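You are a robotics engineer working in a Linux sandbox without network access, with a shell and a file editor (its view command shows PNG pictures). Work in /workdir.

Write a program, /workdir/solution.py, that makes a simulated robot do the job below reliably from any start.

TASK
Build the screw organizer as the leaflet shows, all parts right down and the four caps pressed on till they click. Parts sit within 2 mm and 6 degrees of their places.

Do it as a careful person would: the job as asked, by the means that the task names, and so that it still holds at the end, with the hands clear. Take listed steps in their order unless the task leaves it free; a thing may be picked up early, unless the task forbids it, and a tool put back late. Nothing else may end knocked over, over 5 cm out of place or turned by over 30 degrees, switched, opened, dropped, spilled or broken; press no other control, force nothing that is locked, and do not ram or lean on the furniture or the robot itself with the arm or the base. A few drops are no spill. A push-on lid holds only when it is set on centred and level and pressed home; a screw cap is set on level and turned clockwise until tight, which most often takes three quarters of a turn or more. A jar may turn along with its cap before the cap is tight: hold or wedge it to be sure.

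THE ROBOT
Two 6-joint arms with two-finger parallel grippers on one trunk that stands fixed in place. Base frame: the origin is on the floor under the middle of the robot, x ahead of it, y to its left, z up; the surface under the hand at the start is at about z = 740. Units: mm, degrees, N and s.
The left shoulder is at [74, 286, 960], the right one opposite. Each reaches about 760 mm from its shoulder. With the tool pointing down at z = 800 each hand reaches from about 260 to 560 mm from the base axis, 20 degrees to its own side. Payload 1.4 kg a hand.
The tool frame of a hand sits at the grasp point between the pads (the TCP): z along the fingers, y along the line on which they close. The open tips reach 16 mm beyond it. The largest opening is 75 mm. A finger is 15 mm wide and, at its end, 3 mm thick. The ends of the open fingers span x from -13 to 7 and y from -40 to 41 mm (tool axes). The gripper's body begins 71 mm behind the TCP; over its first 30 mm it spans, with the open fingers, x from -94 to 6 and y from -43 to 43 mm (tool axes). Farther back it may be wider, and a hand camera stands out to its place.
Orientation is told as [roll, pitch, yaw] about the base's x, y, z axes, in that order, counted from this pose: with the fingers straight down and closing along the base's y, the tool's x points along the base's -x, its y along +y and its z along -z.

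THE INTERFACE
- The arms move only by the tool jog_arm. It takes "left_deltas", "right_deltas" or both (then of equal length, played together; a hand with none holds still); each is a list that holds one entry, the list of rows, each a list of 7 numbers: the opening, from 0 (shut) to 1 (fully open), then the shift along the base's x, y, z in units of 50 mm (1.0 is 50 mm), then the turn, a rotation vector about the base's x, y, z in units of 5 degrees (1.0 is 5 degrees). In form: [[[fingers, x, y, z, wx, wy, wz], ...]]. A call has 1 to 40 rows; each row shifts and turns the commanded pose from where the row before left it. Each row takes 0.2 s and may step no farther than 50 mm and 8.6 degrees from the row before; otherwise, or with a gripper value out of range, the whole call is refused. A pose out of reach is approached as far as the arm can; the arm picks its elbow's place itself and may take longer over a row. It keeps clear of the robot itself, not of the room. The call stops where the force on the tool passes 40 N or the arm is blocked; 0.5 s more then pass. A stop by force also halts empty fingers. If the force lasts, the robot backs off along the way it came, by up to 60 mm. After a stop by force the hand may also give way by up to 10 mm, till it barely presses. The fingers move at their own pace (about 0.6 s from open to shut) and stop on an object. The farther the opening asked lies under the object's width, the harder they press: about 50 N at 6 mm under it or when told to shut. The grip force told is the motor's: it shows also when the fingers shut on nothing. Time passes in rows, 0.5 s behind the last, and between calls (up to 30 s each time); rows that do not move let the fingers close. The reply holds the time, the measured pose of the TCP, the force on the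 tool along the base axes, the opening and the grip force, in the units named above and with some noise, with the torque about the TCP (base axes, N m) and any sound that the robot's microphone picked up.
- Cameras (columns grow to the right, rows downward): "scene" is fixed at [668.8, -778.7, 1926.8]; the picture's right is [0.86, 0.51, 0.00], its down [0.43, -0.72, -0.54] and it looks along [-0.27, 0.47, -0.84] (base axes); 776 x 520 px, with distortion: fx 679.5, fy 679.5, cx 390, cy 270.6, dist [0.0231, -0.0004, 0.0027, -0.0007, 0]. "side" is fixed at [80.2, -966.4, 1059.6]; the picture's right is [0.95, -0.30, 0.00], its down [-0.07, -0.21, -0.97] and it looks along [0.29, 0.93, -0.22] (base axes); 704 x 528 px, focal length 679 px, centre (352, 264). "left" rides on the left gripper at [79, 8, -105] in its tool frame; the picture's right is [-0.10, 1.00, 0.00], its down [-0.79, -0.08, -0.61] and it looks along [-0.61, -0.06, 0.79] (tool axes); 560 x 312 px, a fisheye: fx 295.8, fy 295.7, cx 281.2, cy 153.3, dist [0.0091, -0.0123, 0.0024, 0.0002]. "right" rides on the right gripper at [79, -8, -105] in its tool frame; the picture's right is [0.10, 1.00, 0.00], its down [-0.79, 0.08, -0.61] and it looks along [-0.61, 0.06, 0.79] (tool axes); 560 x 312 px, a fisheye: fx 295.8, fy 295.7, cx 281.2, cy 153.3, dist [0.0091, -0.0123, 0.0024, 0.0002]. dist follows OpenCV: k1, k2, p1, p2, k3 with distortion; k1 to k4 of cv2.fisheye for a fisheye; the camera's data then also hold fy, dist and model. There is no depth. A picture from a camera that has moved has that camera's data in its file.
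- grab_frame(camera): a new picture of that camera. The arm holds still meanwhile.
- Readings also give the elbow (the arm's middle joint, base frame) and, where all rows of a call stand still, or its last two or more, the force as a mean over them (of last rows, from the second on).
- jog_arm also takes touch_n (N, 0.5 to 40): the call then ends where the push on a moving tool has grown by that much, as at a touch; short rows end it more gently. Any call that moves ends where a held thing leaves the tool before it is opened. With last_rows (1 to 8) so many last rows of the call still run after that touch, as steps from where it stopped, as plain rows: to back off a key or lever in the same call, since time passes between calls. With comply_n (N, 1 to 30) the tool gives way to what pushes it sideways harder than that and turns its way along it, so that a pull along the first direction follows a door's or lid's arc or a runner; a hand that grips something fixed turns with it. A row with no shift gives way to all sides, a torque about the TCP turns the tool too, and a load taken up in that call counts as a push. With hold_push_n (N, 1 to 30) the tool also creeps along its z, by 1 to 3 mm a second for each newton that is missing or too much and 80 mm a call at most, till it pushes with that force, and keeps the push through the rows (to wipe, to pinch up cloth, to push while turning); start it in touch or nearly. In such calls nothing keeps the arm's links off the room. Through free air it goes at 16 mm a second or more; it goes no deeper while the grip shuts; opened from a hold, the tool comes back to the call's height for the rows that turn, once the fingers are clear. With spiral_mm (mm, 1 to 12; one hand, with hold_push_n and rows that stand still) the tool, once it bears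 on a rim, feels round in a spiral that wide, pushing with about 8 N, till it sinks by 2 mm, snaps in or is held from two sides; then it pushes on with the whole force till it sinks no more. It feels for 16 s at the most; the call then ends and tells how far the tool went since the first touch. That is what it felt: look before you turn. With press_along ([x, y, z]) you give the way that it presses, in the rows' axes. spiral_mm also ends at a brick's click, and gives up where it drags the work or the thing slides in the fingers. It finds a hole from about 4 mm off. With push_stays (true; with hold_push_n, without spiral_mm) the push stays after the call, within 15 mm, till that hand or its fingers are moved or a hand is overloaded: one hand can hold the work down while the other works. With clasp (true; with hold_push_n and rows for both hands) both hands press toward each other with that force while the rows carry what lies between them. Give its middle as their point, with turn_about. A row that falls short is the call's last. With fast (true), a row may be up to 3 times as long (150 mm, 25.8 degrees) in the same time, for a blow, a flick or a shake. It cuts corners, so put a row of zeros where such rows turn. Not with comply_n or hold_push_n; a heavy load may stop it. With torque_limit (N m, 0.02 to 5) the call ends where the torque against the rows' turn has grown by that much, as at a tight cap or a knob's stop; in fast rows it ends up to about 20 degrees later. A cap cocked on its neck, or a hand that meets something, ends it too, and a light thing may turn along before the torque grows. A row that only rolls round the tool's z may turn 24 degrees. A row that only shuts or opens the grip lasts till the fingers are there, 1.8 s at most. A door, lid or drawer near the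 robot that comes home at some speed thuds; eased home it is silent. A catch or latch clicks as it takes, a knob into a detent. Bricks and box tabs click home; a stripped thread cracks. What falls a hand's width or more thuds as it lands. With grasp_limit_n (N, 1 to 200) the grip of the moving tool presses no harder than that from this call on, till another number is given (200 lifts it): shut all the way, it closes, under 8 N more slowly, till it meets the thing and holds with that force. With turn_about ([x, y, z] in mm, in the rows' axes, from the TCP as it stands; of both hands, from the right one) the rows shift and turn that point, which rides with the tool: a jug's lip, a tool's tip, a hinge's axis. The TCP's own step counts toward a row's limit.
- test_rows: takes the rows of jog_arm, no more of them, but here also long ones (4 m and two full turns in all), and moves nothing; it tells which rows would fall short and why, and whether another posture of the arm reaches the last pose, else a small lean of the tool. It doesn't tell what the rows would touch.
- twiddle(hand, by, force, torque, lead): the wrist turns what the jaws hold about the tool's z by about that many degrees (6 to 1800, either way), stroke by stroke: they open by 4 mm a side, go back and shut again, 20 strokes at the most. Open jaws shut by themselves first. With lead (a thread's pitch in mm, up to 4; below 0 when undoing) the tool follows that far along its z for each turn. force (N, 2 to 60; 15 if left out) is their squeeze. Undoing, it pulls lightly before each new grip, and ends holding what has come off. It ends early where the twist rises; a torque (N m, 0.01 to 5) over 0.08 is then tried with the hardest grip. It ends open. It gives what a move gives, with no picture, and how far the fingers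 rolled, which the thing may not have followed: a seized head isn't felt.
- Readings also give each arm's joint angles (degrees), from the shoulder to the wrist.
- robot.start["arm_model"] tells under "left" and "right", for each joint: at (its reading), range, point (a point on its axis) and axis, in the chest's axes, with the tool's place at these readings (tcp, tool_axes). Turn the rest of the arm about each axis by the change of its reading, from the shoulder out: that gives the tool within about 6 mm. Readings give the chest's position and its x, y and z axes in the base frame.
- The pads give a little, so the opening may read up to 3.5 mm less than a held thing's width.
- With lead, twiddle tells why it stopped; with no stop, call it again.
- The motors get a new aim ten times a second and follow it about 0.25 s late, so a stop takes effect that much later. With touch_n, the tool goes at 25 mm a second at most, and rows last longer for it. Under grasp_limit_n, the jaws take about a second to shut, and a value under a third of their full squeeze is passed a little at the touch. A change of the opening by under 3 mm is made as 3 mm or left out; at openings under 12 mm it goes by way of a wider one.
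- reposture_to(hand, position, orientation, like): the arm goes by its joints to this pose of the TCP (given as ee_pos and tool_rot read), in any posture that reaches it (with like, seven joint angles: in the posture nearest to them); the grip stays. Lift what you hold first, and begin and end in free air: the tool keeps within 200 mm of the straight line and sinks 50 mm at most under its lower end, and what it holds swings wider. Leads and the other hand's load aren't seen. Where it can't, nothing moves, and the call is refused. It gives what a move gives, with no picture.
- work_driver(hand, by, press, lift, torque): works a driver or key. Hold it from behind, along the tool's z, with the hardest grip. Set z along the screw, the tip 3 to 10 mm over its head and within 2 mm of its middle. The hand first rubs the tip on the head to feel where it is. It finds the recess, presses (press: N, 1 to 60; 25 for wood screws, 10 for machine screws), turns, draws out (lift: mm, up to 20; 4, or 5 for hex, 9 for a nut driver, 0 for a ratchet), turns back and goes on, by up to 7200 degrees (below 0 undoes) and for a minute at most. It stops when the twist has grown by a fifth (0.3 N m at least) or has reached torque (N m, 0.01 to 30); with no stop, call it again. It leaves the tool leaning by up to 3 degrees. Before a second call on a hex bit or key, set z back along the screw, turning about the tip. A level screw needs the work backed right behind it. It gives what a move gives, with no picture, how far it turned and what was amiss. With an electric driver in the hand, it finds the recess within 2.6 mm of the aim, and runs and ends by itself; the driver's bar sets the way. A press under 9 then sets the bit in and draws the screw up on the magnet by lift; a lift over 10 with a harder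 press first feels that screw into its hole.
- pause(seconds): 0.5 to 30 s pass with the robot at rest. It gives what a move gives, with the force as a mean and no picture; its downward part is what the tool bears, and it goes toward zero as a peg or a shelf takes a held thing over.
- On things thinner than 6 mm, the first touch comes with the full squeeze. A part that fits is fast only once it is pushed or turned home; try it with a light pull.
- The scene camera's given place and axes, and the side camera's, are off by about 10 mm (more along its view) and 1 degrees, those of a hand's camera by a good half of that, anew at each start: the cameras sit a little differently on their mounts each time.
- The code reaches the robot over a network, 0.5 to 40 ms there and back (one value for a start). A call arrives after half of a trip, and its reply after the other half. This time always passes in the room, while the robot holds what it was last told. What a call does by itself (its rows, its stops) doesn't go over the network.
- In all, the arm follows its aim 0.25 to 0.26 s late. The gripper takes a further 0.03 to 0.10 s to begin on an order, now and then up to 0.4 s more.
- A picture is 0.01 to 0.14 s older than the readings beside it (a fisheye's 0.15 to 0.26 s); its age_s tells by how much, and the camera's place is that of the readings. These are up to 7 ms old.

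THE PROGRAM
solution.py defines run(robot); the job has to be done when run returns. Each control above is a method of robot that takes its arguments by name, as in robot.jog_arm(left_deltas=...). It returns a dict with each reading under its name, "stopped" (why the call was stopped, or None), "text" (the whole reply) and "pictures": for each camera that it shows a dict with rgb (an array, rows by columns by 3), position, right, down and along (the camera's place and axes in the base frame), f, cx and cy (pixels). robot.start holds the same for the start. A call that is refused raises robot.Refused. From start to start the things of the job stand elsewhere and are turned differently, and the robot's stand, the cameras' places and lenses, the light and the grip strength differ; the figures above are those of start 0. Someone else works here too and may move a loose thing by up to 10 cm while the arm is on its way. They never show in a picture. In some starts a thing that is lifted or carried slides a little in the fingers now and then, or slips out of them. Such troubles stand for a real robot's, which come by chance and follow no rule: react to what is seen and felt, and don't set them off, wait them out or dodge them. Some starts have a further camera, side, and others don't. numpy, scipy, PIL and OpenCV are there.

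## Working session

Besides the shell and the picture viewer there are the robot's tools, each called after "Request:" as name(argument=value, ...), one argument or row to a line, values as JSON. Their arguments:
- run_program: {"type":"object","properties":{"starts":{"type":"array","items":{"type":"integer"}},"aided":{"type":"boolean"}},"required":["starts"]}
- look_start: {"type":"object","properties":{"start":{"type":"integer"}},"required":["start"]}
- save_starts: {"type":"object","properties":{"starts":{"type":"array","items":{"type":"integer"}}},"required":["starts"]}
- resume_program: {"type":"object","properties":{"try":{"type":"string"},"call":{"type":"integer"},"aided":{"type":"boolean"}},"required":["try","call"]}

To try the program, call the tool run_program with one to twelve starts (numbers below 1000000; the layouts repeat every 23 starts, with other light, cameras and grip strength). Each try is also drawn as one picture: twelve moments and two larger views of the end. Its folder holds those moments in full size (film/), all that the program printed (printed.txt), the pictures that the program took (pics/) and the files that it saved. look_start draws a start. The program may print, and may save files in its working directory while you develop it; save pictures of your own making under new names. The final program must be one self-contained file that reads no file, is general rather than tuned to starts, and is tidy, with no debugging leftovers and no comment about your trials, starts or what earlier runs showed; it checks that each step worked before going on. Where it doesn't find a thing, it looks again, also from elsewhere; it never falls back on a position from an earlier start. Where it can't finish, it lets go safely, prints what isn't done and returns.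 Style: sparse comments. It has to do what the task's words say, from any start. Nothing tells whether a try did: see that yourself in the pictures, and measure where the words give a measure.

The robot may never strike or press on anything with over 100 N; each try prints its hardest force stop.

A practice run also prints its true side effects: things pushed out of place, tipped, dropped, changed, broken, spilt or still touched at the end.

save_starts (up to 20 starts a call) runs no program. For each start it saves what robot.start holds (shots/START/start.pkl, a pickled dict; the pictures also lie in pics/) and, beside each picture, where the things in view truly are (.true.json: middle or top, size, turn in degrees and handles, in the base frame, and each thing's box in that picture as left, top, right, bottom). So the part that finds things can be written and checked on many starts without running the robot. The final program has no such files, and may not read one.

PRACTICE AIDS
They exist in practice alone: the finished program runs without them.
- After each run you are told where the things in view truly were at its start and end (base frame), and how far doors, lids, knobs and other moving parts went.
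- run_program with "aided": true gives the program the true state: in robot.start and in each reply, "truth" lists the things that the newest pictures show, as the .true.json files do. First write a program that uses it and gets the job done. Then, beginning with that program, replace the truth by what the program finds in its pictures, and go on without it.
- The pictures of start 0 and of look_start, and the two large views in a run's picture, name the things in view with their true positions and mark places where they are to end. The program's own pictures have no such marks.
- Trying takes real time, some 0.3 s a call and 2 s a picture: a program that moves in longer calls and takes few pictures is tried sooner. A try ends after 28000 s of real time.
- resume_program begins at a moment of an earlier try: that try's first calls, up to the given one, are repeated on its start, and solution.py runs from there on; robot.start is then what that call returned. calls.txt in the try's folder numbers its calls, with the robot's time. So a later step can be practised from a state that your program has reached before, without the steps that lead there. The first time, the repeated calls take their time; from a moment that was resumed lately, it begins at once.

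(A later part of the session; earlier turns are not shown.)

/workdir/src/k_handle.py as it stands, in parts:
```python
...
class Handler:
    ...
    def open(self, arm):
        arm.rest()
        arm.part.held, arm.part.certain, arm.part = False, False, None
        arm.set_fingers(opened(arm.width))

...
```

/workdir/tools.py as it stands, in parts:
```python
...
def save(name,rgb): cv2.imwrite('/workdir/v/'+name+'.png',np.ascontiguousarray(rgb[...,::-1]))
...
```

```bash
cd /workdir && cat src/j_look.py src/f_find.py
```

```text
# ---------------------------------------------------------------- looking round

class Looker:
    """Takes the hand cameras to where they see what is not yet known well enough."""

    SPOTS = grid(np.arange(-190, 191, 31.6), np.arange(-420, 421, 30), [25])

    def __init__(self, scene, mover):
        self.scene, self.mover = scene, mover

    def _clear(self, arm, cameras, points):
        """For each camera pose, how well it shows each point: 0 if out of view or behind the hand."""
        lens = arm.lens
        pixels = grid(*[np.arange(4, n, 8) for n in lens.size[::-1]])[:, ::-1]
        lens.T = shift(Z, 1000) @ arm.model.mount()
        mask = Hits(gripper(shift(Z, 1000), arm.opening, FINGER_SEEN), lens.eye, lens.rays(pixels)).body < 0
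        mask = cv2.erode(np.float32(mask).reshape(-1, len(range(4, lens.size[0], 8))), np.ones((3, 3)))
        pixels = lens.project(points, cameras)
        sharp = np.minimum(300 / norm(points - cameras[:, None, :3, 3]), 1.1) ** 2
        return sample(mask, pixels / 8 - 0.5) * lens.shows(pixels, 15) * sharp

    def _shown(self, arm, cameras):
        shown = self._clear(arm, cameras, self.SPOTS)
        for row, eye in zip(shown, cameras[:, :3, 3]):
            row *= Hits(self.scene.bodies(), eye, unit(self.SPOTS - eye)).depth > norm(self.SPOTS - eye) - 15
        return shown

    def sweep(self, arm, need, count):
        """Pictures that cover the arm's side of the table; need tells how much each spot still wants one."""
        views, own = [], np.clip(self.SPOTS[:, 1] * arm.side / 100 + 0.8, 0.1, 1)
        for _ in range(count):
            want = need * own
            options = [self.mover.vantages(arm, self.SPOTS[k], (230, 400), (40, 90), lambda q, cameras: RANDOM.random(len(q)), 10)
                       for k in RANDOM.choice(len(want), 5, p=want ** 2 / (want @ want))]
            q, cameras = (np.concatenate(column) for column in zip(*options))
            if not len(q):
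                continue
            shown = self._shown(arm, cameras)
            kit = self._clear(arm, cameras, grid((-100, 0, 100), np.arange(-350, 351, 70), [20])).sum(1)
            k = np.argmax(shown @ want * np.minimum(kit / 8, 1) / (4 + norm(q - arm.q)))
            self.mover.go(arm, q[k])
            view, = self.scene.shoot(arm)
            note('sweep', arm.hand, q[k] / DEG, 'err', (arm.q - q[k]) / DEG, 'q %.2f n %d' % (view.fit.quality, view.fit.count), view.placed)
            if view.placed:
                views.append(view)
                need *= 1 - 0.6 * shown[k]
                arm.asked = 0
        return views

    def find_missing(self, count=4):
        """Sweeps the table, most of all beside the kit, until every part is found."""
        scene, views, need = self.scene, [], np.where(abs(self.SPOTS[:, 0]) > 115, 1, 0.6)
        for _ in range(4):
            for arm in scene.arms:
                if arm.part is None:
                    views += self.sweep(arm, need, count)
                    self.mover.park(arm)
            views += scene.shoot(*scene.mounts)
            for material in (WALNUT, CHERRY, PINE):
                missing = [part for part in scene.parts if part.T is None and part.kind.material == material]
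                if missing:
                    search(scene, views, missing, self.mover.room())
            for part in scene.parts:
                if part.T is not None and not part.certain:
                    self.inspect(part)
            if all(part.T is not None for part in scene.parts):
                return
            count = 2

    def close_up(self, part, earlier):
        """A picture of a part from nearby and from a new side, by whichever free hand gets the better one."""
        spot, options = move(part.T, part.solid.centre), []
        points = move(part.T, part.solid.patches(30)[0])
        sides = unit(np.array([view.eye for view in earlier if view.fisheye] + [spot + Z]) - spot)

        def cost(q, cameras):
            to = cameras[:, :3, 3] - spot
            return norm(to) / 120 + 2 * (unit(to) @ sides.T).max(1) ** 3

        for arm in self.scene.arms:
            if arm.part is None:
                q, cameras = self.mover.vantages(arm, spot, (170 + part.solid.radius / 2, 380), (25, 75), cost, 25,
                                                 self.mover.cloud(arm.other, parked(arm.other)))
                for posture, price, eye in zip(q, cost(q, cameras), cameras[:, :3, 3]):
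                    hits = Hits(self.scene.bodies(part), eye, unit(points - eye))
                    options.append((price + 4 * np.mean(hits.depth < norm(points - eye) - 2), arm, posture))
        if not options:
            return []
        _, arm, posture = min(options, key=lambda option: option[0])
        self.mover.go(arm, posture)
        return [view for view in self.scene.shoot(arm) if view.placed]

    def inspect(self, part):
        """Looks closer until it is clear how a part lies; forgets it if it is not there."""
        fresh = []
        for _ in range(4):
            fresh += self.close_up(part, fresh + part.views[:1])
            if not fresh:
                continue
            views, kind = seeing(fresh + part.views, part.kind, part.T), part.kind
            others = self.scene.bodies(*[p for p in self.scene.parts if not (p.certain or p.held) or p is part])
            evidence = Evidence(views, others, kind.material)
            T, _ = climb(lambda poses: evidence.over(kind.solid, poses), guesses(kind, part.T[:3, 3], 8), 4, 12)
            fit = max((identify(kind, U, views, others, self.mover.room(part)) for U in (part.T, T)), key=lambda fit: fit.score)
            part.settle(fit, views)
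            note('inspect', kind.name, fit.T[:3, 3], 'q %.2f n %d lead %.0f' % (fit.quality, fit.count, fit.lead))
            if part.certain:
                return
        if not fresh or fit.quality < (0.4 if part.kind.stock else max(0.6 - 0.07 * part.fails, 0.4)):
            part.T = None
            part.fails += 1


# ---------------------------------------------------------------- finding loose parts

class Evidence:
    """How much each spot of some pictures speaks for a material where the known bodies show none of it."""

    def __init__(self, views, bodies, material):
        self.views, self.maps = views, []
        trust = np.array([2, 2, 2, 0.4, 0.4, 0.5, 1.2])
        trust[material] = 0
        for view in views:
            xs, ys = (np.arange(0.5, n, 2) for n in view.size)
            pixels = grid(ys, xs)[:, ::-1]
            hits, odds = view.hits(bodies, pixels), view.odds(pixels)
            wanted, expected = odds[:, material], odds[np.arange(len(odds)), hits.material]
            ratio = np.clip(np.log((wanted + 0.01) / (0.85 * expected + 0.15 * (1 - wanted) + 0.01)), -2, 2)
            ratio, depth, most = (np.float32(a).reshape(len(ys), -1) for a in (ratio, hits.depth, trust[hits.material]))
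            self.maps.append((np.minimum(ratio, cv2.erode(most, np.ones((3, 3)))), cv2.erode(depth, np.ones((2, 2)))))

    def _read(self, k, points):
        view, (ratio, depth) = self.views[k], self.maps[k]
        pixels = view.project(points)
        to = view.eye - points
        seen = view.shows(pixels) & (sample(depth, pixels / 2 - 0.25) > norm(to) - 5)
        return sample(ratio, pixels / 2 - 0.25) * seen, seen, to

    def at(self, points):
        """The mean over the pictures that show each point, less where they are few."""
        values, seen, _ = zip(*(self._read(k, points) for k in range(len(self.views))))
        return np.sum(values, 0) / (np.sum(seen, 0) + 1)

    def over(self, solid, poses, count=120):
        """The sum over the solid's outline at each pose, in square centimetres."""
        points, areas = solid.patches(count)
        points, areas = move(poses, points), areas @ np.swapaxes(poses[:, :3, :3], 1, 2)
        total = np.zeros(len(poses))
        for k, view in enumerate(self.views):
            if view.shows(view.project(poses[:1, :3, 3]), -40)[0]:
                value, _, to = self._read(k, points)
                total += (value * np.maximum((areas * unit(to)).sum(-1), 0)).sum(1) * (1 if view.fisheye else 0.5)
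        return total / 100 + 2 * np.minimum(lowest(solid, poses) + 1, 0)


def climb(score, poses, mm, degrees, rounds=9, keep=12, brood=14):
    """Random local search from the best of some poses."""
    values = score(poses)
    for size in np.geomspace(1, 0.15, rounds):
        best = np.argsort(-values)[:keep]
        steps = RANDOM.normal(size=(len(best) * brood, 6)) * np.repeat([mm, degrees * DEG], 3) * size
        young = nudge(np.repeat(poses[best], brood, 0), steps * (RANDOM.random(steps.shape) < 0.6))
        poses, values = np.concatenate([poses[best], young]), np.r_[values[best], score(young)]
    return poses[values.argmax()], values.max()


def guesses(kind, spot, reach, n=900):
    """Poses in which a part may rest near a spot: on one of its sides, or leaning any way."""
    sides = np.concatenate([turn(X, (0, 0, 90, 180, 270)), turn(Y, (90, 270))])
    poses = turn(Z, RANDOM.uniform(0, 360, n)) @ sides[RANDOM.integers(len(sides), size=n)]
    poses[::3] = pose(w=RANDOM.normal(size=(n, 3))[::3] * 0.5) @ poses[::3]
    poses[:, 2, 3] = RANDOM.choice([0, 0, MAT_Z, MAT_Z, 18, BASE_Z], n) - lowest(kind.solid, poses)
    poses[:, :2, 3] = spot[:2] + RANDOM.normal(size=(n, 2)) * reach
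    return poses


def look_alikes(kind, T):
    """The poses that give a part nearly the same outline."""
    flips = np.array([np.eye(4), turn(X, 180)])
    if kind is CAP:
        rests = np.concatenate([flips, turn(Z, np.arange(0, 360, 60)) @ turn(X, CAP_TIPPED)])
        return np.concatenate([T @ flips, pose(T[:3, 3]) @ rests])
    if kind is POST:
        return T @ products(np.array([*flips, shift(Z, 12) @ flips[1], shift(Z, 8)]), turn(Z, (0, 90, 180, 270)))
    return T @ flips


def seeing(views, kind, T, count=6):
    """The pictures that show most of a part."""
    def gain(view):
        pixels = view.project(move(T, kind.solid.patches(30)[0]))
        return (view.shows(pixels) & (view.hits([], pixels).body < 0)).sum() * view.f[0] / norm(T[:3, 3] - view.eye)

    gains = np.array([gain(view) for view in views])
    return [views[k] for k in np.argsort(-gains)[:count] if gains[k] > 0.15 * gains.max()] or views[:1]


def levelled(T, degrees):
    """The pose with its most upright axis set upright, if that takes less than so many degrees."""
    k = abs(T[2, :3]).argmax()
    w = np.cross(T[:3, k] * np.sign(T[2, k]), Z)
    return nudge(T, np.r_[0, 0, 0, w]) if norm(w) < degrees * DEG else None


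def fit_resting(kind, T, views, others, mm, degrees):
    """Fits a part that lies still, and takes it as level where it nearly is."""
    near = min(norm(T[:3, 3] - view.eye) / view.f[0] for view in views)
    fit = fit_part(kind.solid, T, spread(mm, degrees), views, others, *stages_for(mm / near))
    level = levelled(fit.T, 10 if kind is CAP else 4)
    if level is not None:
        flat = fit_part(kind.solid, level, spread(1.2, (0.2, 0.2, 2)), views, others, (5, 3, 2.5))
        if flat.score > fit.score - 0.04 * fit.count:
            return flat
    return fit


def overlaps(kind, T, others):
    core = move(T, 0.6 * kind.solid.patches(30)[0])
    return any(body.solid.holds(move(inv(body.T), core)).mean() > 0.15 for body in others)


def identify(kind, T, views, others, room):
    """The best fit among the look-alikes of a pose; its lead is by how much it beats any that lies otherwise."""
    views, fits = seeing(views, kind, T), []
    for _ in range(2):
        for U in look_alikes(kind, T):
            U = shift(Z, max(-lowest(kind.solid, U), 0)) @ U
            fit = fit_resting(kind, U, views, others, 1.5, 8 if kind is CAP else 5)
            floating = room.above(move(fit.T, kind.solid.skin(4)), 2)
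            fit.score -= 0.02 * fit.count * np.clip(max(floating, -lowest(kind.solid, fit.T)) - 2, 0, 8)
            if overlaps(kind, fit.T, others):
                fit.score, fit.quality = -fit.count, 0
            fits.append(fit)
        best = max(fits, key=lambda fit: fit.score)
        T = best.T
        if not 0.45 < best.quality < 0.75:
            break
    rivals = [fit.score for fit in fits if apart(fit.T @ kind.twins, best.T)[1].min() > 22]
    best.lead = best.score - max(rivals, default=-np.inf)
    return best


def search(scene, views, missing, room):
    """Looks all over the table for parts of one material; gives those it finds their poses, the clear ones first."""
    def name(kind, fit):
        part = next((part for part in missing if part.T is None and part.kind is kind), None)
        if part is not None and not overlaps(kind, fit.T, scene.bodies()):
            part.settle(fit, views)

    xs, ys = np.arange(-230, 290, 4), np.arange(-440, 441, 4)
    spots, unclear = grid(xs, ys, (5, 17, 30, 50)), []
    evidence = Evidence(views, scene.bodies(), missing[0].kind.material)
    heat = cv2.GaussianBlur(evidence.at(spots).reshape(len(xs), len(ys), -1), (0, 0), 1.3).ravel()
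    for _ in range(len(missing) + 8):
        k, options = heat.argmax(), []
        kinds = [kind for kind in ORDER if any(part.T is None and part.kind is kind for part in missing)]
        if not kinds or heat[k] < 0.35:
            break
        heat[norm(spots[:, :2] - spots[k, :2]) < 15] = 0
        for kind in kinds:
            T, value = max((climb(lambda poses: evidence.over(kind.solid, poses),
                                  guesses(kind, spots[k], kind.solid.radius / 3), 4, 12) for _ in range(2)),
                           key=lambda option: option[1])
            if value > 4:
                fit = identify(kind, T, views, scene.bodies(), room)
                options.append((fit.score + 0.3 * value, kind, fit))
                note(kind.name, spots[k], 'v %.0f q %.2f n %d s %.0f lead %.0f' % (value, fit.quality, fit.count, fit.score, fit.lead))
        if options:
            merit, kind, fit = max(options, key=lambda option: option[0])
            if fit.quality > 0.62 and fit.count > 80:
                name(kind, fit)
                heat[kind.solid.holds(move(inv(fit.T), spots), 14)] = 0
            elif fit.quality > 0.35:
                unclear.append((merit, kind, fit))
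    for _, kind, fit in sorted(unclear, key=lambda option: -option[0]):
        name(kind, fit)
```

```bash
cd /workdir && cat pics.py; python -c "
from PIL import Image
import glob
d='runs/023_start112/pics/'
fs=['000_scene','029_scene','018_right','021_right','023_right','026_right','033_right','036_right']
ims=[Image.open(d+f+'.png') for f in fs]
W=1552;H=520+312*3
o=Image.new('RGB',(W,H))
o.paste(ims[0],(0,0));o.paste(ims[1],(776,0))
for i,im in enumerate(ims[2:]): o.paste(im,((i%2)*560,520+(i//2)*312))
o.save('v/a.png')"
```

```text
"""pics.py run cols n1 n2 ...: the pictures of those calls (first picture at or after each)."""
from env import *
start,calls=load_calls('/workdir/runs/'+sys.argv[1]); c=int(sys.argv[2]); ims=[]
for a in sys.argv[3:]:
    i=int(a)
    while calls[i][0]!='grab_frame': i+=1
    n,k,r=calls[i]; im=cv2.imdecode(r['pictures'][k['camera']]['rgb'],1); im=cv2.resize(im,(560,312)); cv2.putText(im,'%d %s'%(i,k['camera']),(4,14),0,.5,(255,255,0),1); ims.append(im)
ims+=[0*ims[0]]*(-len(ims)%c); save('a',np.vstack([np.hstack(ims[i:i+c]) for i in range(0,len(ims),c)]))
```

View /workdir/v/a.png

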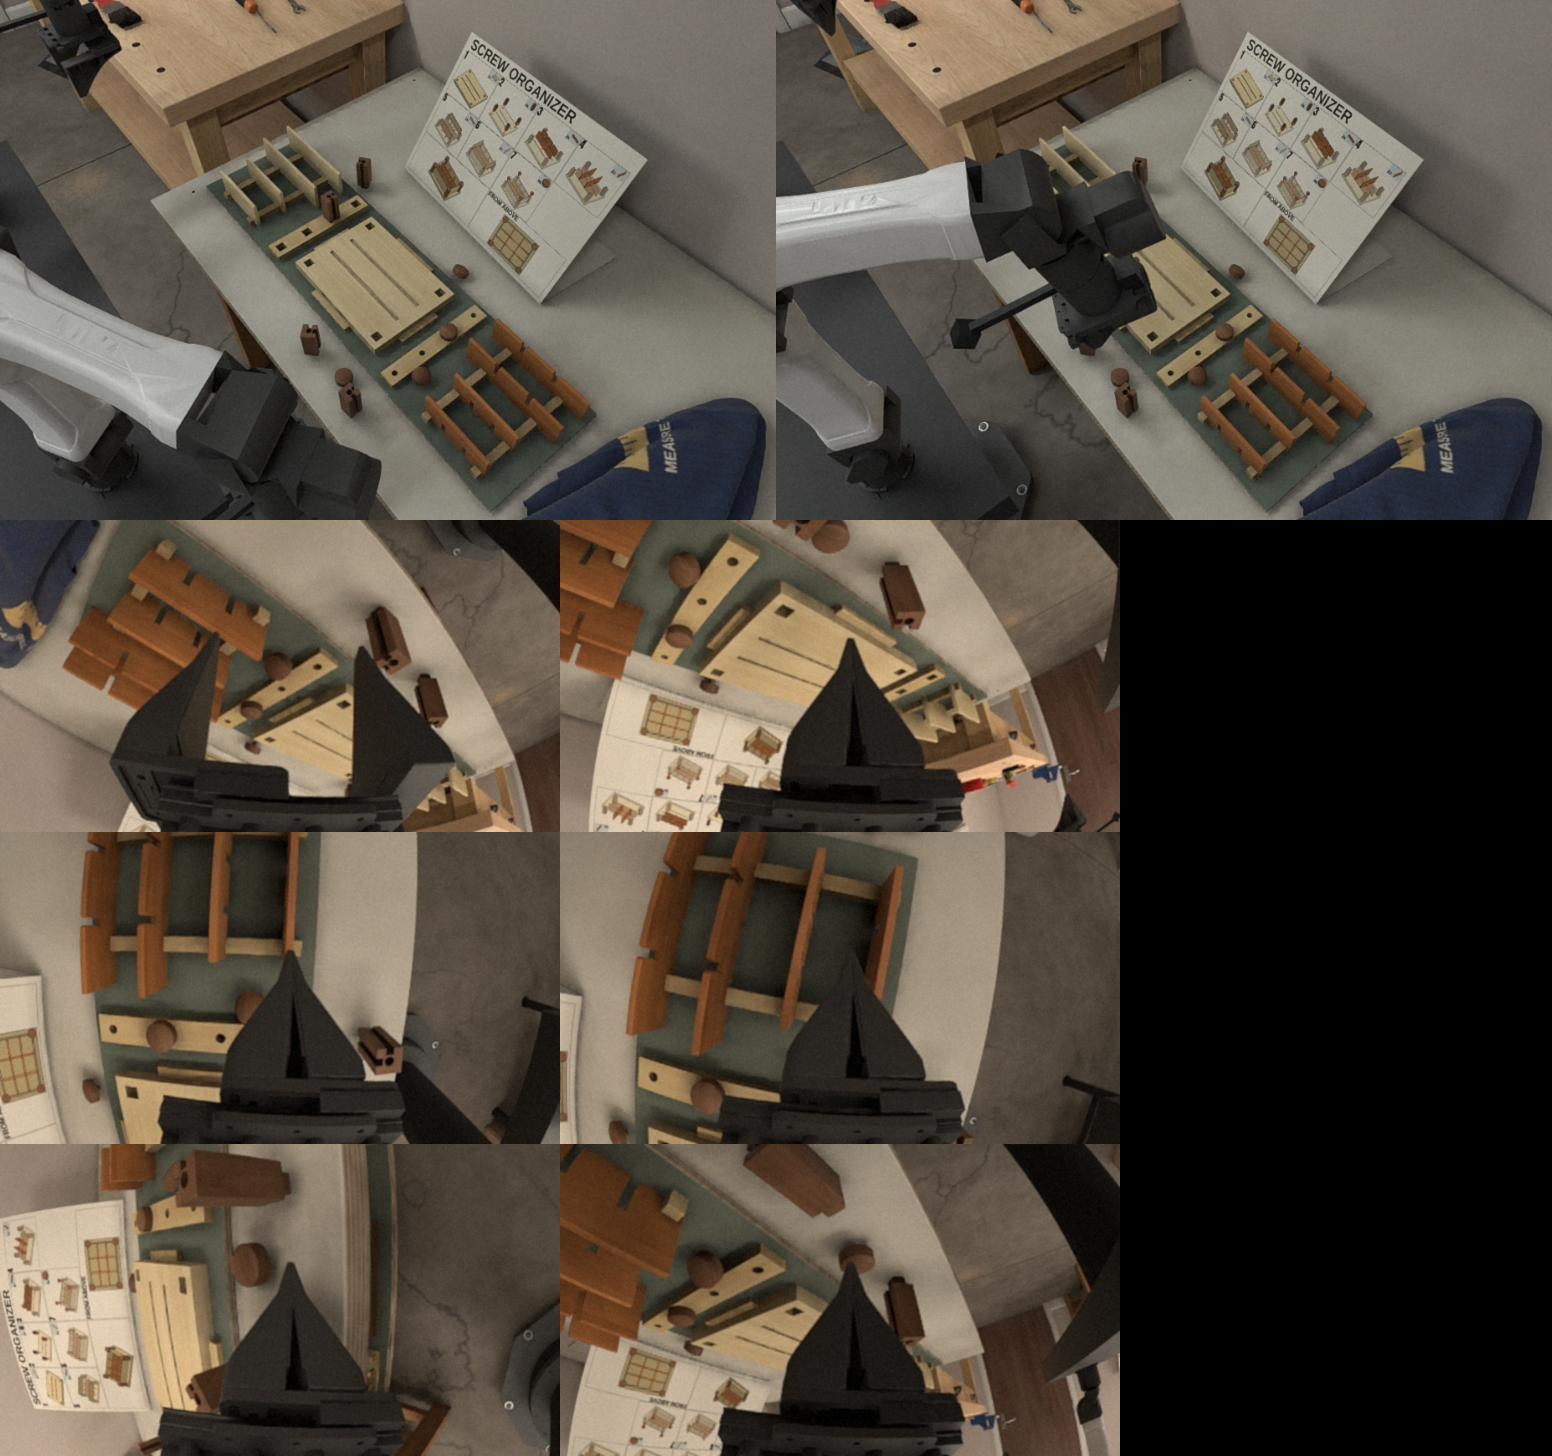

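```bash
cd /workdir && cp runs/023_start112/solution.py runs/sol023.py; cat rp.py env.py st.py; cat runs/023_start112/printed.txt | tail -30
```

```text
"""Replay helper: G, rob = prepare('014_start59'); hook things; go()."""
import os,sys,pickle; os.environ['OMP_NUM_THREADS']='1'; os.environ['OPENBLAS_NUM_THREADS']='1'
import numpy as np, cv2
sys.path.insert(0,'/workdir'); from tools import load_calls
np.set_printoptions(precision=2,suppress=True,linewidth=190)
class Done(BaseException): pass
class Replay:
    Refused=RuntimeError
    def __init__(s,folder,last):
        s.start,s.calls=load_calls(folder); s.n=0; s.last=min(last,len(s.calls))
    def __getattr__(s,name):
        def call(**kw):
            if s.n>=s.last: raise Done
            n,k,r=s.calls[s.n]; s.n+=1
            assert n==name,(n,name,s.n)
            if isinstance(r,Exception): raise r
            r=dict(r)
            if r.get('pictures'): r['pictures']={k:{**p,'rgb':cv2.imdecode(p['rgb'],1)} for k,p in r['pictures'].items()}
            return r
        return call
def prepare(name,last=10**9):
    folder='/workdir/runs/'+name; src=open('/workdir/runs/sol%s.py'%name[:3]).read()
    d='/tmp/rp%d_%s'%(os.getpid(),name); os.makedirs(d,exist_ok=True); os.chdir(d)
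    G={'__name__':'sol'}; exec(compile(src,'sol','exec'),G); rob=Replay(folder,last)
    G['Logged'].dump=lambda s:None; G['Logged'].keep=lambda *a:None; G['save_state']=lambda *a:None
    def go():
        try: G['run'](rob)
        except Done: pass
    return G,rob,go
import os; os.environ['OMP_NUM_THREADS']='1'; os.environ['OPENBLAS_NUM_THREADS']='1'
import time,glob,sys
from tools import *
for f in sorted(glob.glob('/workdir/src/*.py')): exec(compile(open(f).read(),f,'exec'))
np.set_printoptions(precision=2,suppress=True,linewidth=170)
def kitc(s):
    t=truth(s); w=[o['centre'] for o in t if 'wall' in o['name'] or 'divider' in o['name']]
    C={0:(395,-120),9:(395,30),14:(395,30),17:(395,-20),2:(445,30),8:(445,30),3:(445,-70),6:(445,-70),11:(445,-20),13:(445,-20),21:(445,-120),7:(545,-220),10:(545,-220),20:(545,-220),22:(545,-120)}
    return np.array(C.get(s%23,(495,30)),float)
def kitT(s): return pose([*kitc(s),740])
def overlay(v,B,k=2,others=[],im=None):
    if im is None: im=cv2.resize(np.clip(v.smooth*1.3,0,255).astype(np.uint8),None,fx=k,fy=k,interpolation=cv2.INTER_CUBIC)
    o=Outline(v,B,others,v.eye,2,1.5)
    t,w=o.match(np.zeros(6),0.8)
    for u,ww in zip(o.pixels,w):
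        cv2.circle(im,tuple(np.round(((u+.5)*k-.5)*16).astype(int)),8,(0,255,0) if ww>.5 else (255,0,255),-1,cv2.LINE_AA,4)
    return im
def rp(f):
    p=json.load(open(f[:-4]+'.json')); p['rgb']=cv2.imread(f)[...,::-1].copy(); return p
class Fake:
    Refused=RuntimeError
    def __init__(s,start): s.start=start
class Replay:
    Refused=RuntimeError
    def __init__(s,folder,check=True):
        s.start,s.calls=load_calls(folder); s.n=0; s.t=0
    def __getattr__(s,name):
        def call(**kw):
            n,k,r=s.calls[s.n]; s.n+=1
            assert n==name,(n,name,s.n)
            if isinstance(r,Exception): raise r
            r=dict(r); s.t=r.get('time_s',s.t)
            if r.get('pictures'): r['pictures']={k:{**p,'rgb':cv2.imdecode(p['rgb'],1)} for k,p in r['pictures'].items()}
            return r
        return call
VERB=[True]
def note(*a):
    if VERB[0]: print(*a)
SOLIDS={k.name:k.solid for k in ORDER}; SOLIDS.update({'F%d'%s:FINGER_SEEN[s] for s in SIGNS}); SOLIDS['P']=PALM; SOLIDS.update({'L%d'%i:s for i,s in enumerate(LINKS)})
KINDS={k.name:k for k in ORDER}
class Rec:
    def __init__(s,folder):
        folder='/workdir/runs/'+folder; s.start,s.calls=load_calls(folder); s.fits=pickle.load(open(folder+'/fits.pkl','rb'))
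    def view(s,d):
        p=s.calls[d['call']][2]['pictures'][d['name']]; v=View({**p,'rgb':cv2.imdecode(p['rgb'],1)})
        v.T=d['T']; v.cast=d['cast']; v.robot=[Body(SOLIDS[n],T) for n,T in d['robot']]; return v
    def get(s,f): return [s.view(d) for d in f['views']], KIT+[Body(SOLIDS[n],T) for n,T in f['others']]
    def show(s,f,T=None,k=2,crop=None):
        views,others=s.get(f); ims=[]
        for v in views:
            b=Body(SOLIDS[f['kind']],f['fit'] if T is None else T); im=overlay(v,[b],k,others)
            if crop:
                c=v.project(b.T[:3,3][None])[0]; x,y=np.clip(c-np.array(crop)/2,0,v.size-crop).astype(int); im=im[y*k:(y+crop[1])*k,x*k:(x+crop[0])*k]
            ims.append(im)
        return ims
from env import *
def state(name,n):
    st=pickle.load(open('/workdir/runs/%s/state%d.pkl'%(name,n),'rb')); b=Builder(Fake(st['start']))
    G=dict(globals()); exec(open('/workdir/dev/full.py').read(),G); G['load_state'](b,st); return b
```

```bash
cd /workdir && cat src/c_vision.py
```

```text
# ---------------------------------------------------------------- pictures

ALBEDO = np.array([[180, 176, 170], [84, 96, 86], [200, 176, 128], [165, 95, 58], [128, 86, 66], [25, 25, 26],
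                   [130, 125, 120]], float)
# Log red over green, log green over blue and log green of each material, against those of lit pine.
LIT = np.array([[-.07, -.18, .05], [-.16, -.13, -.55], [0, 0, .1], [.29, .16, -.3], [.2, .01, -.6], [-.11, -.24, -1.1]])
SHADED = np.array([[-.04, -.12, -.8], [-.15, -.1, -1.4], [.08, .2, -1], [.42, .42, -1.4], [.3, .18, -1.7], [-.08, -.2, -3]])
TINT_SD = np.array([0.04, 0.06, 0.2])
GAMMA, EDGE_SHRINK = 1.6, 0.2


def sample(image, pixels):
    pixels = np.asarray(pixels, np.float32)
    flat = pixels.reshape(-1, 2)
    flat = np.vstack([flat, np.zeros((256 - len(flat) % 256, 2), np.float32)]).reshape(-1, 256, 2)
    out = cv2.remap(image, flat, None, cv2.INTER_LINEAR, borderMode=cv2.BORDER_REPLICATE)
    return out.reshape((-1,) + image.shape[2:])[:pixels.size // 2].reshape(pixels.shape[:-1] + image.shape[2:])


class View:
    """A picture with its lens. T is the camera's pose; robot holds the arms' bodies in the camera's frame."""

    def __init__(self, picture):
        rgb = np.float32(picture['rgb'][..., :3])
        self.size = np.array(rgb.shape[1::-1])
        self.f = np.array([picture['f'], picture.get('fy', picture['f'])], float)
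        self.c = np.array([picture['cx'], picture['cy']], float)
        self.fisheye = picture.get('model') == 'fisheye'
        self.k = np.r_[np.asarray(picture.get('dist', []), float), np.zeros(5)][:5]
        self.T = self.told = frame(picture['down'], picture['along'], picture['position'])
        self.robot, self.placed, self.cov = [], True, spread(0.5, 0.03)
        grey = rgb[::4, ::4].mean(2)
        self.smooth = cv2.GaussianBlur(rgb, (0, 0), 0.6) * np.float32(120 / np.percentile(grey, 68))
        self.cast = np.array([0.13, 0.25, 5.0])

    def _bend(self, xy):
        r2 = (xy ** 2).sum(-1, keepdims=True)
        k = self.k
        if self.fisheye:
            return xy * (1 + r2 * (k[0] + r2 * (k[1] + r2 * (k[2] + r2 * k[3]))))
        r2 = np.minimum(r2, 2.0)
        return xy * (1 + r2 * (k[0] + r2 * (k[1] + r2 * k[4])) + 2 * (xy @ k[[3, 2]])[..., None]) + r2 * k[[3, 2]]

    def project(self, points, T=None):
        p = move(inv(self.T if T is None else T), points)
        if self.fisheye:
            r = norm(p[..., :2], keepdims=True) + 1e-9
            xy = p[..., :2] / r * np.minimum(np.arctan2(r, p[..., 2:]), 1.5)
        else:
            xy = p[..., :2] / np.maximum(p[..., 2:], 1e-3)
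        return self._bend(xy) * self.f + self.c

    def rays(self, pixels):
        goal = (pixels - self.c) / self.f
        xy = goal.copy()
        for _ in range(4):
            xy += goal - self._bend(xy)
        if self.fisheye:
            r = norm(xy, keepdims=True) + 1e-9
            d = np.concatenate([xy / r * np.sin(r), np.cos(r)], -1)
        else:
            d = unit(np.concatenate([xy, np.ones_like(xy[..., :1])], -1))
        return d @ self.T[:3, :3].T

    def shows(self, pixels, margin=2):
        return ((pixels >= margin) & (pixels <= self.size - 1 - margin)).all(-1)

    @property
    def eye(self):
        return self.T[:3, 3]

    @property
    def blockers(self):
        return [Body(b.solid, self.T @ b.T) for b in self.robot]

    @blockers.setter
    def blockers(self, bodies):
        self.robot = [Body(b.solid, inv(self.T) @ b.T) for b in bodies]

    def doubt(self, cov):
        """How many pixels the picture may be off for a covariance of the camera's pose."""
        points = self.eye + 300 * self.rays(self.size * grid((0.2, 0.8), (0.2, 0.6)))
        moved = self.project(points, nudge(self.T, np.linalg.cholesky(cov).T)) - self.project(points)
        return np.sqrt((moved ** 2).sum(0).mean())

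    def hits(self, bodies, pixels):
        return Hits(list(bodies) + self.blockers, self.eye, self.rays(pixels))

    def tint(self, pixels):
        r, g, b = np.moveaxis(np.log(sample(self.smooth, pixels) + 4), -1, 0)
        return np.stack([r - g, g - b, g], -1) - self.cast

    def tune(self, bodies):
        """Takes the colour cast and exposure from the upward faces of what is known to be in view."""
        pixels = grid(*[np.arange(4, n, 10) for n in self.size])
        hits = self.hits(bodies, pixels)
        ok = (hits.material <= PINE) & (hits.normal[:, 2] > 0.9) & ~hits.recess
        if ok.sum() > 15:
            self.cast = self.cast + np.median(self.tint(pixels[ok]) - LIT[hits.material[ok]], 0) + [0, 0, 0.1]

    def odds(self, pixels):
        """How well the colour at each pixel fits each material."""
        tint = np.float32(self.tint(pixels) / TINT_SD)
        fits = np.full(tint.shape[:-1] + (UNKNOWN + 1,), 0.005, np.float32)
        for m, (lit, way) in enumerate(zip(np.float32(LIT / TINT_SD), np.float32((SHADED - LIT) / TINT_SD))):
            off = tint - lit
            off -= np.clip(off @ way / (way @ way), 0, 1)[..., None] * way
            fits[..., m] = (1 + (off * off).sum(-1) / 6) ** -4
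        return fits / fits.sum(-1, keepdims=True)


# ---------------------------------------------------------------- fitting models to picture edges

class Outline:
    """The visible edges of some bodies in one view, each point with the picture's edges found across it.

    share is a point's weight: those on one edge have a part of their error in common.
    """

    def __init__(self, view, bodies, others, pivot, reach, spacing):
        rows = []
        for k, body in enumerate(bodies):
            near = max(norm(move(body.T, body.solid.centre) - view.eye) - body.solid.radius, 60)
            p, w, r, s, e = (a[body.solid.edges[2] < view.f[0] / near / spacing * 1.3] for a in body.solid.edges)
            rows.append((move(body.T, p), w @ body.T[:3, :3].T, r, s, e + 1000 * k, np.full(len(p), k)))
        P, ways, ranks, soft, edge, owner = map(np.concatenate, zip(*rows))
        u = view.project(P)
        along = view.project(P + ways * 0.1) - u
        keep = view.shows(u, 4) & (ranks < norm(along) * 10 / spacing)
        P, u, along, owner, soft, edge = (a[keep] for a in (P, u, unit(along), owner, soft, edge))
        n = along[:, ::-1] * [1, -1]
        beside = np.vstack([u - 0.4 * n, u + 0.4 * n])
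        hits = view.hits(list(bodies) + list(others), beside)
        off_face = ((view.eye + view.rays(beside) * hits.depth[:, None] - np.vstack([P, P])) * hits.normal).sum(1)
        up = hits.normal[:, 2]
        light = (0.68 + np.where(up > 0, 0.32, 0.25) * up) * np.where(hits.recess, 0.62, 1)
        colour, material, depth, body, normal = (a.reshape((2, len(P)) + a.shape[1:]) for a in (
            ALBEDO[hits.material] * light[:, None], hits.material, hits.depth, hits.body, hits.normal))
        distance = norm(P - view.eye)
        slack = 0.5 + 5 * distance / view.f[0]
        own = ((abs(depth - distance) < slack) | (abs(off_face).reshape(2, -1) < 0.05)) & (body == owner)
        black = bodies[0].solid.adds[0].material == BLACK
        keep = own.any(0) & (own | (depth > distance - slack)).all(0) & ((material == BLACK).sum(0) == black)
        alike = (material[0] == material[1]) & (soft | ((normal[0] * normal[1]).sum(1) > 0.7) & (norm(colour[1] - colour[0]) < 20))
        keep &= ~(own.all(0) & alike)
        self.points, self.pixels, self.normals = P[keep], u[keep], n[keep]
        self.material, self.contrast = material[:, keep], (colour[1] - colour[0])[keep]
        self.border = self.material[0] != self.material[1]
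        self.sure = black | self.border & (self.material != UNKNOWN).all(0)
        self.worth = np.where(self.sure, 1, 0.5 * self.border)
        self.share = np.where(self.border, 1, 0.5) / (1 + 0.3 * np.bincount(edge[keep])[edge[keep]])
        self.slope = np.stack([((view.project(self.points + 0.1 * a) - self.pixels) * self.normals).sum(1) * 10
                               for a in (X, Y, Z)], 1)
        self.J = self.about(pivot)
        self._search(view, reach)
        self.offset += EDGE_SHRINK * (own[0, keep].astype(int) - own[1, keep])[:, None] * (not black)

    def about(self, pivot):
        """Pixels across the edge for a shift of the bodies and a turn about the pivot."""
        return np.hstack([self.slope, np.cross(self.points - pivot, self.slope)])

    def _search(self, view, reach):
        s = np.arange(-reach - 2, reach + 2.01, 0.5)
        u, n = self.pixels[:, None], self.normals[:, None]
        line = u + s[:, None] * n
        profile = sum(sample(view.smooth, line + k * n[..., ::-1] * [1, -1]) for k in (-1.2, 0, 1.2)) / 3
        if reach <= 5:
            level = profile.mean(1, keepdims=True) + 1
            profile = level * (profile / level) ** GAMMA / GAMMA
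        step, grey = profile[:, 3:] - profile[:, :-3], unit(profile[:, 3:] + profile[:, :-3])
        s = (s[3:] + s[:-3]) / 2
        light = (step * grey).sum(-1, keepdims=True) * grey
        step = light + (step - light) * np.float32(np.where(self.border, 3, 1))[:, None, None]
        against = np.einsum('nsc,nc->ns', step - 0.4 * self.border[:, None, None] * light, self.contrast) < 0
        r = norm(step) * ~(against & (self.sure | ~self.border & (norm(self.contrast) > 25))[:, None])
        peak = (r[:, 1:-1] > r[:, :-2]) & (r[:, 1:-1] >= r[:, 2:]) & view.shows(line[:, 2:-3], 2)
        strength = np.where(peak, r[:, 1:-1], 0)
        best = np.argsort(-strength, 1)[:, :2 + int(reach) // 5]
        rows = np.arange(len(r))[:, None]
        a, b, c = r[rows, best], r[rows, best + 1], r[rows, best + 2]
        self.offset = s[best + 1] + np.clip(0.25 * (a - c) / np.minimum(a - 2 * b + c, -1e-6), -0.5, 0.5)
        strength = strength[rows, best]
        self.weight = np.clip((strength - 4) / 12, 0, 1) * np.where(self.sure, 1, 0.6)[:, None]
        self.weight *= np.sqrt(np.maximum(strength, 0) / np.maximum(strength[:, :1], 1))
        for material, k in zip(self.material, (-2.2, 2.2)):
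            odds = view.odds(u + (self.offset[..., None] + k) * n)[rows[:, 0], :, material]
            self.weight *= np.where(material[:, None] == UNKNOWN, 1, np.minimum(0.3 + 3 * odds, 1))

    def match(self, d, sigma):
        """For a model shift d: each point's nearest picture edge and how far it is trusted."""
        w = self.weight * np.exp(-0.5 * ((self.offset - (self.J @ d)[:, None]) / sigma) ** 2)
        total = w.sum(1)
        return (w * self.offset).sum(1) / (total + 1e-9), total / (total + 0.12)

    def support(self, ds, sigma):
        moved = np.float32(self.J @ ds.T)
        best = np.zeros_like(moved)
        for o, w in zip(np.float32(self.offset.T), np.float32(self.weight.T)):
            np.maximum(best, w[:, None] * np.maximum(1 - ((moved - o[:, None]) / (2 * sigma)) ** 2, 0), out=best)
        return best.sum(0)


def settle(outlines, prior, cov, sigmas, d):
    """Robust least squares for one pose change; returns it with the information from the edges."""
    pull = np.linalg.inv(cov)
    for sigma in sigmas:
        H, g = np.zeros_like(cov), np.zeros_like(d)
        for o in outlines:
            target, w = o.match(d, sigma)
            w = w * o.share * 2.5 / sigma ** 2
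            H += o.J.T @ (o.J * w[:, None])
            g += o.J.T @ (w * target)
        d = np.linalg.solve(H + pull, g + pull @ prior)
    return d, H


class Fit:
    """A pose refined from the prior (T, cov). outline(T, reach) gives the edges; each stage is a reach in pixels."""

    def __init__(self, prior, cov, outline, stages, tries=0, start=None):
        T = prior if start is None else start
        if tries:
            T = nudge(T, self._rough(outline(T, stages[0]), cov, stages[0], tries))
            stages = stages[1:]
        for reach in stages:
            outlines = outline(T, reach)
            fine = max(reach / 10, 0.6)
            d, self.information = settle(outlines, gap(prior, T), cov,
                                         [*np.geomspace(max(reach / 2.5, 0.8), fine, 6), fine, fine], np.zeros(6))
            T = nudge(T, d)
        self.T = T
        self.cov = np.linalg.inv(self.information + np.linalg.inv(cov))
        found = np.concatenate([o.match(d, 0.8)[1] for o in outlines])
        worth = np.concatenate([o.worth for o in outlines])
        self.count, self.quality = worth.sum(), found @ worth / (worth.sum() + 5)
        self.score = (found - 0.2 - 0.25 * worth).sum()

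    @staticmethod
    def _rough(outlines, cov, reach, tries):
        sigma = max(reach / 11, 1)
        ds = RANDOM.normal(size=(tries, 6)) @ np.linalg.cholesky(cov).T
        ds = ds[np.argsort(-sum(o.support(ds, sigma) for o in outlines))[:2 + tries // 200]]
        ds = np.array([settle(outlines, np.zeros(6), cov, sigma * np.geomspace(1.5, 0.5, 7), d)[0] for d in ds])
        return ds[np.argmax(sum(o.support(ds, sigma / 2) for o in outlines))]


def fit_camera(view, prior, cov, bodies, others, stages, tries=0, start=None):
    def outline(T, reach):
        view.T = T
        o = Outline(view, bodies, others, view.eye, reach, 3 + reach / 5)
        o.J = -o.J
        return [o]

    fit = Fit(prior, cov, outline, stages, tries, start)
    view.T = fit.T
    return fit


def fit_bodies(build, T, cov, views, others, stages, tries=0):
    """Fits the pose T of whatever build(T) gives."""
    def outline(T, reach):
        return [Outline(view, build(T), others, T[:3, 3], reach, 2 + reach / 8) for view in views]

    return Fit(T, cov, outline, stages, tries)


def fit_part(solid, *args):
    return fit_bodies(lambda T: [Body(solid, T)], *args)


def lever(origin, point):
    """How a pose change told about an origin is told about another point."""
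    L = np.eye(6)
    L[:3, 3:] = np.cross(np.eye(3), point - origin).T
    return L


class Bundle:
    """Fits some bodies together with the cameras that see them; the first body rides with the first camera.

    Each body comes with a pivot, the pose expected of it and the covariance of that about the pivot.
    """

    def __init__(self, bodies, pivots, expected, covs, views, others):
        self.bodies, self.pivots, self.expected, self.views, self.others = bodies, pivots, expected, views, others
        self.prior = block_diag(*covs, *[view.cov for view in views])
        self.count = len(bodies)

    def change(self, k, point):
        """How the unknowns move the body k, told about a point."""
        J = np.zeros((6, len(self.prior) // 6, 6))
        J[:, k] = lever(self.pivots[k], point)
        if k == 0:
            J[:, self.count] = lever(self.views[0].eye, point)
        return J.reshape(6, -1)

    def outlines(self, reach):
        found = []
        for (k, body), (j, view) in itertools.product(enumerate(self.bodies), enumerate(self.views)):
            o = Outline(view, [body], [b for b in self.bodies if b is not body] + self.others, view.eye, reach, 2.2)
            J = o.J @ self.change(k, view.eye)
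            J[:, 6 * (self.count + j):][:, :6] -= o.J
            o.J = J
            found.append(o)
        return found

    def foresee(self):
        """The covariance that pictures from these views would leave."""
        H = sum(o.J.T @ (o.J * (5 * o.share * np.where(o.sure, 1, np.minimum(norm(o.contrast) / 100, 0.4)))[:, None])
                for o in self.outlines(1))
        return np.linalg.inv(H + np.linalg.inv(self.prior))

    def fit(self):
        """Moves bodies and cameras to their best poses; gives how much of each body's edges was found, and of how much."""
        wanted = np.concatenate([np.linalg.solve(lever(pivot, body.T[:3, 3]), gap(T, body.T))
                                 for body, pivot, T in zip(self.bodies, self.pivots, self.expected)] + [np.zeros(6)] * len(self.views))
        for reach in (4, 2.5):
            outlines = self.outlines(reach)
            d, _ = settle(outlines, wanted, self.prior, [*np.geomspace(reach / 2.5, 0.6, 5), 0.6], 0 * wanted)
            wanted = wanted - d
            for k, body in enumerate(self.bodies):
                body.T = nudge(body.T, self.change(k, body.T[:3, 3]) @ d)
            for view, step in zip(self.views, d.reshape(-1, 6)[self.count:]):
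                view.T = nudge(view.T, step)
        return np.array([(o.match(d, 0.8)[1] @ o.worth, o.worth.sum()) for o in outlines]).reshape(self.count, -1, 2).sum(1).T


def stages_for(pixels):
    """Search reaches and the number of trial poses for a doubt of so many pixels."""
    reach = float(np.clip(3 * pixels + 2.5, 3, 45))
    return [reach] + [r for r in (12, 5, 2.5) if r < reach * 0.7 or r < 3], int(reach * 40) if reach > 7 else 0
```

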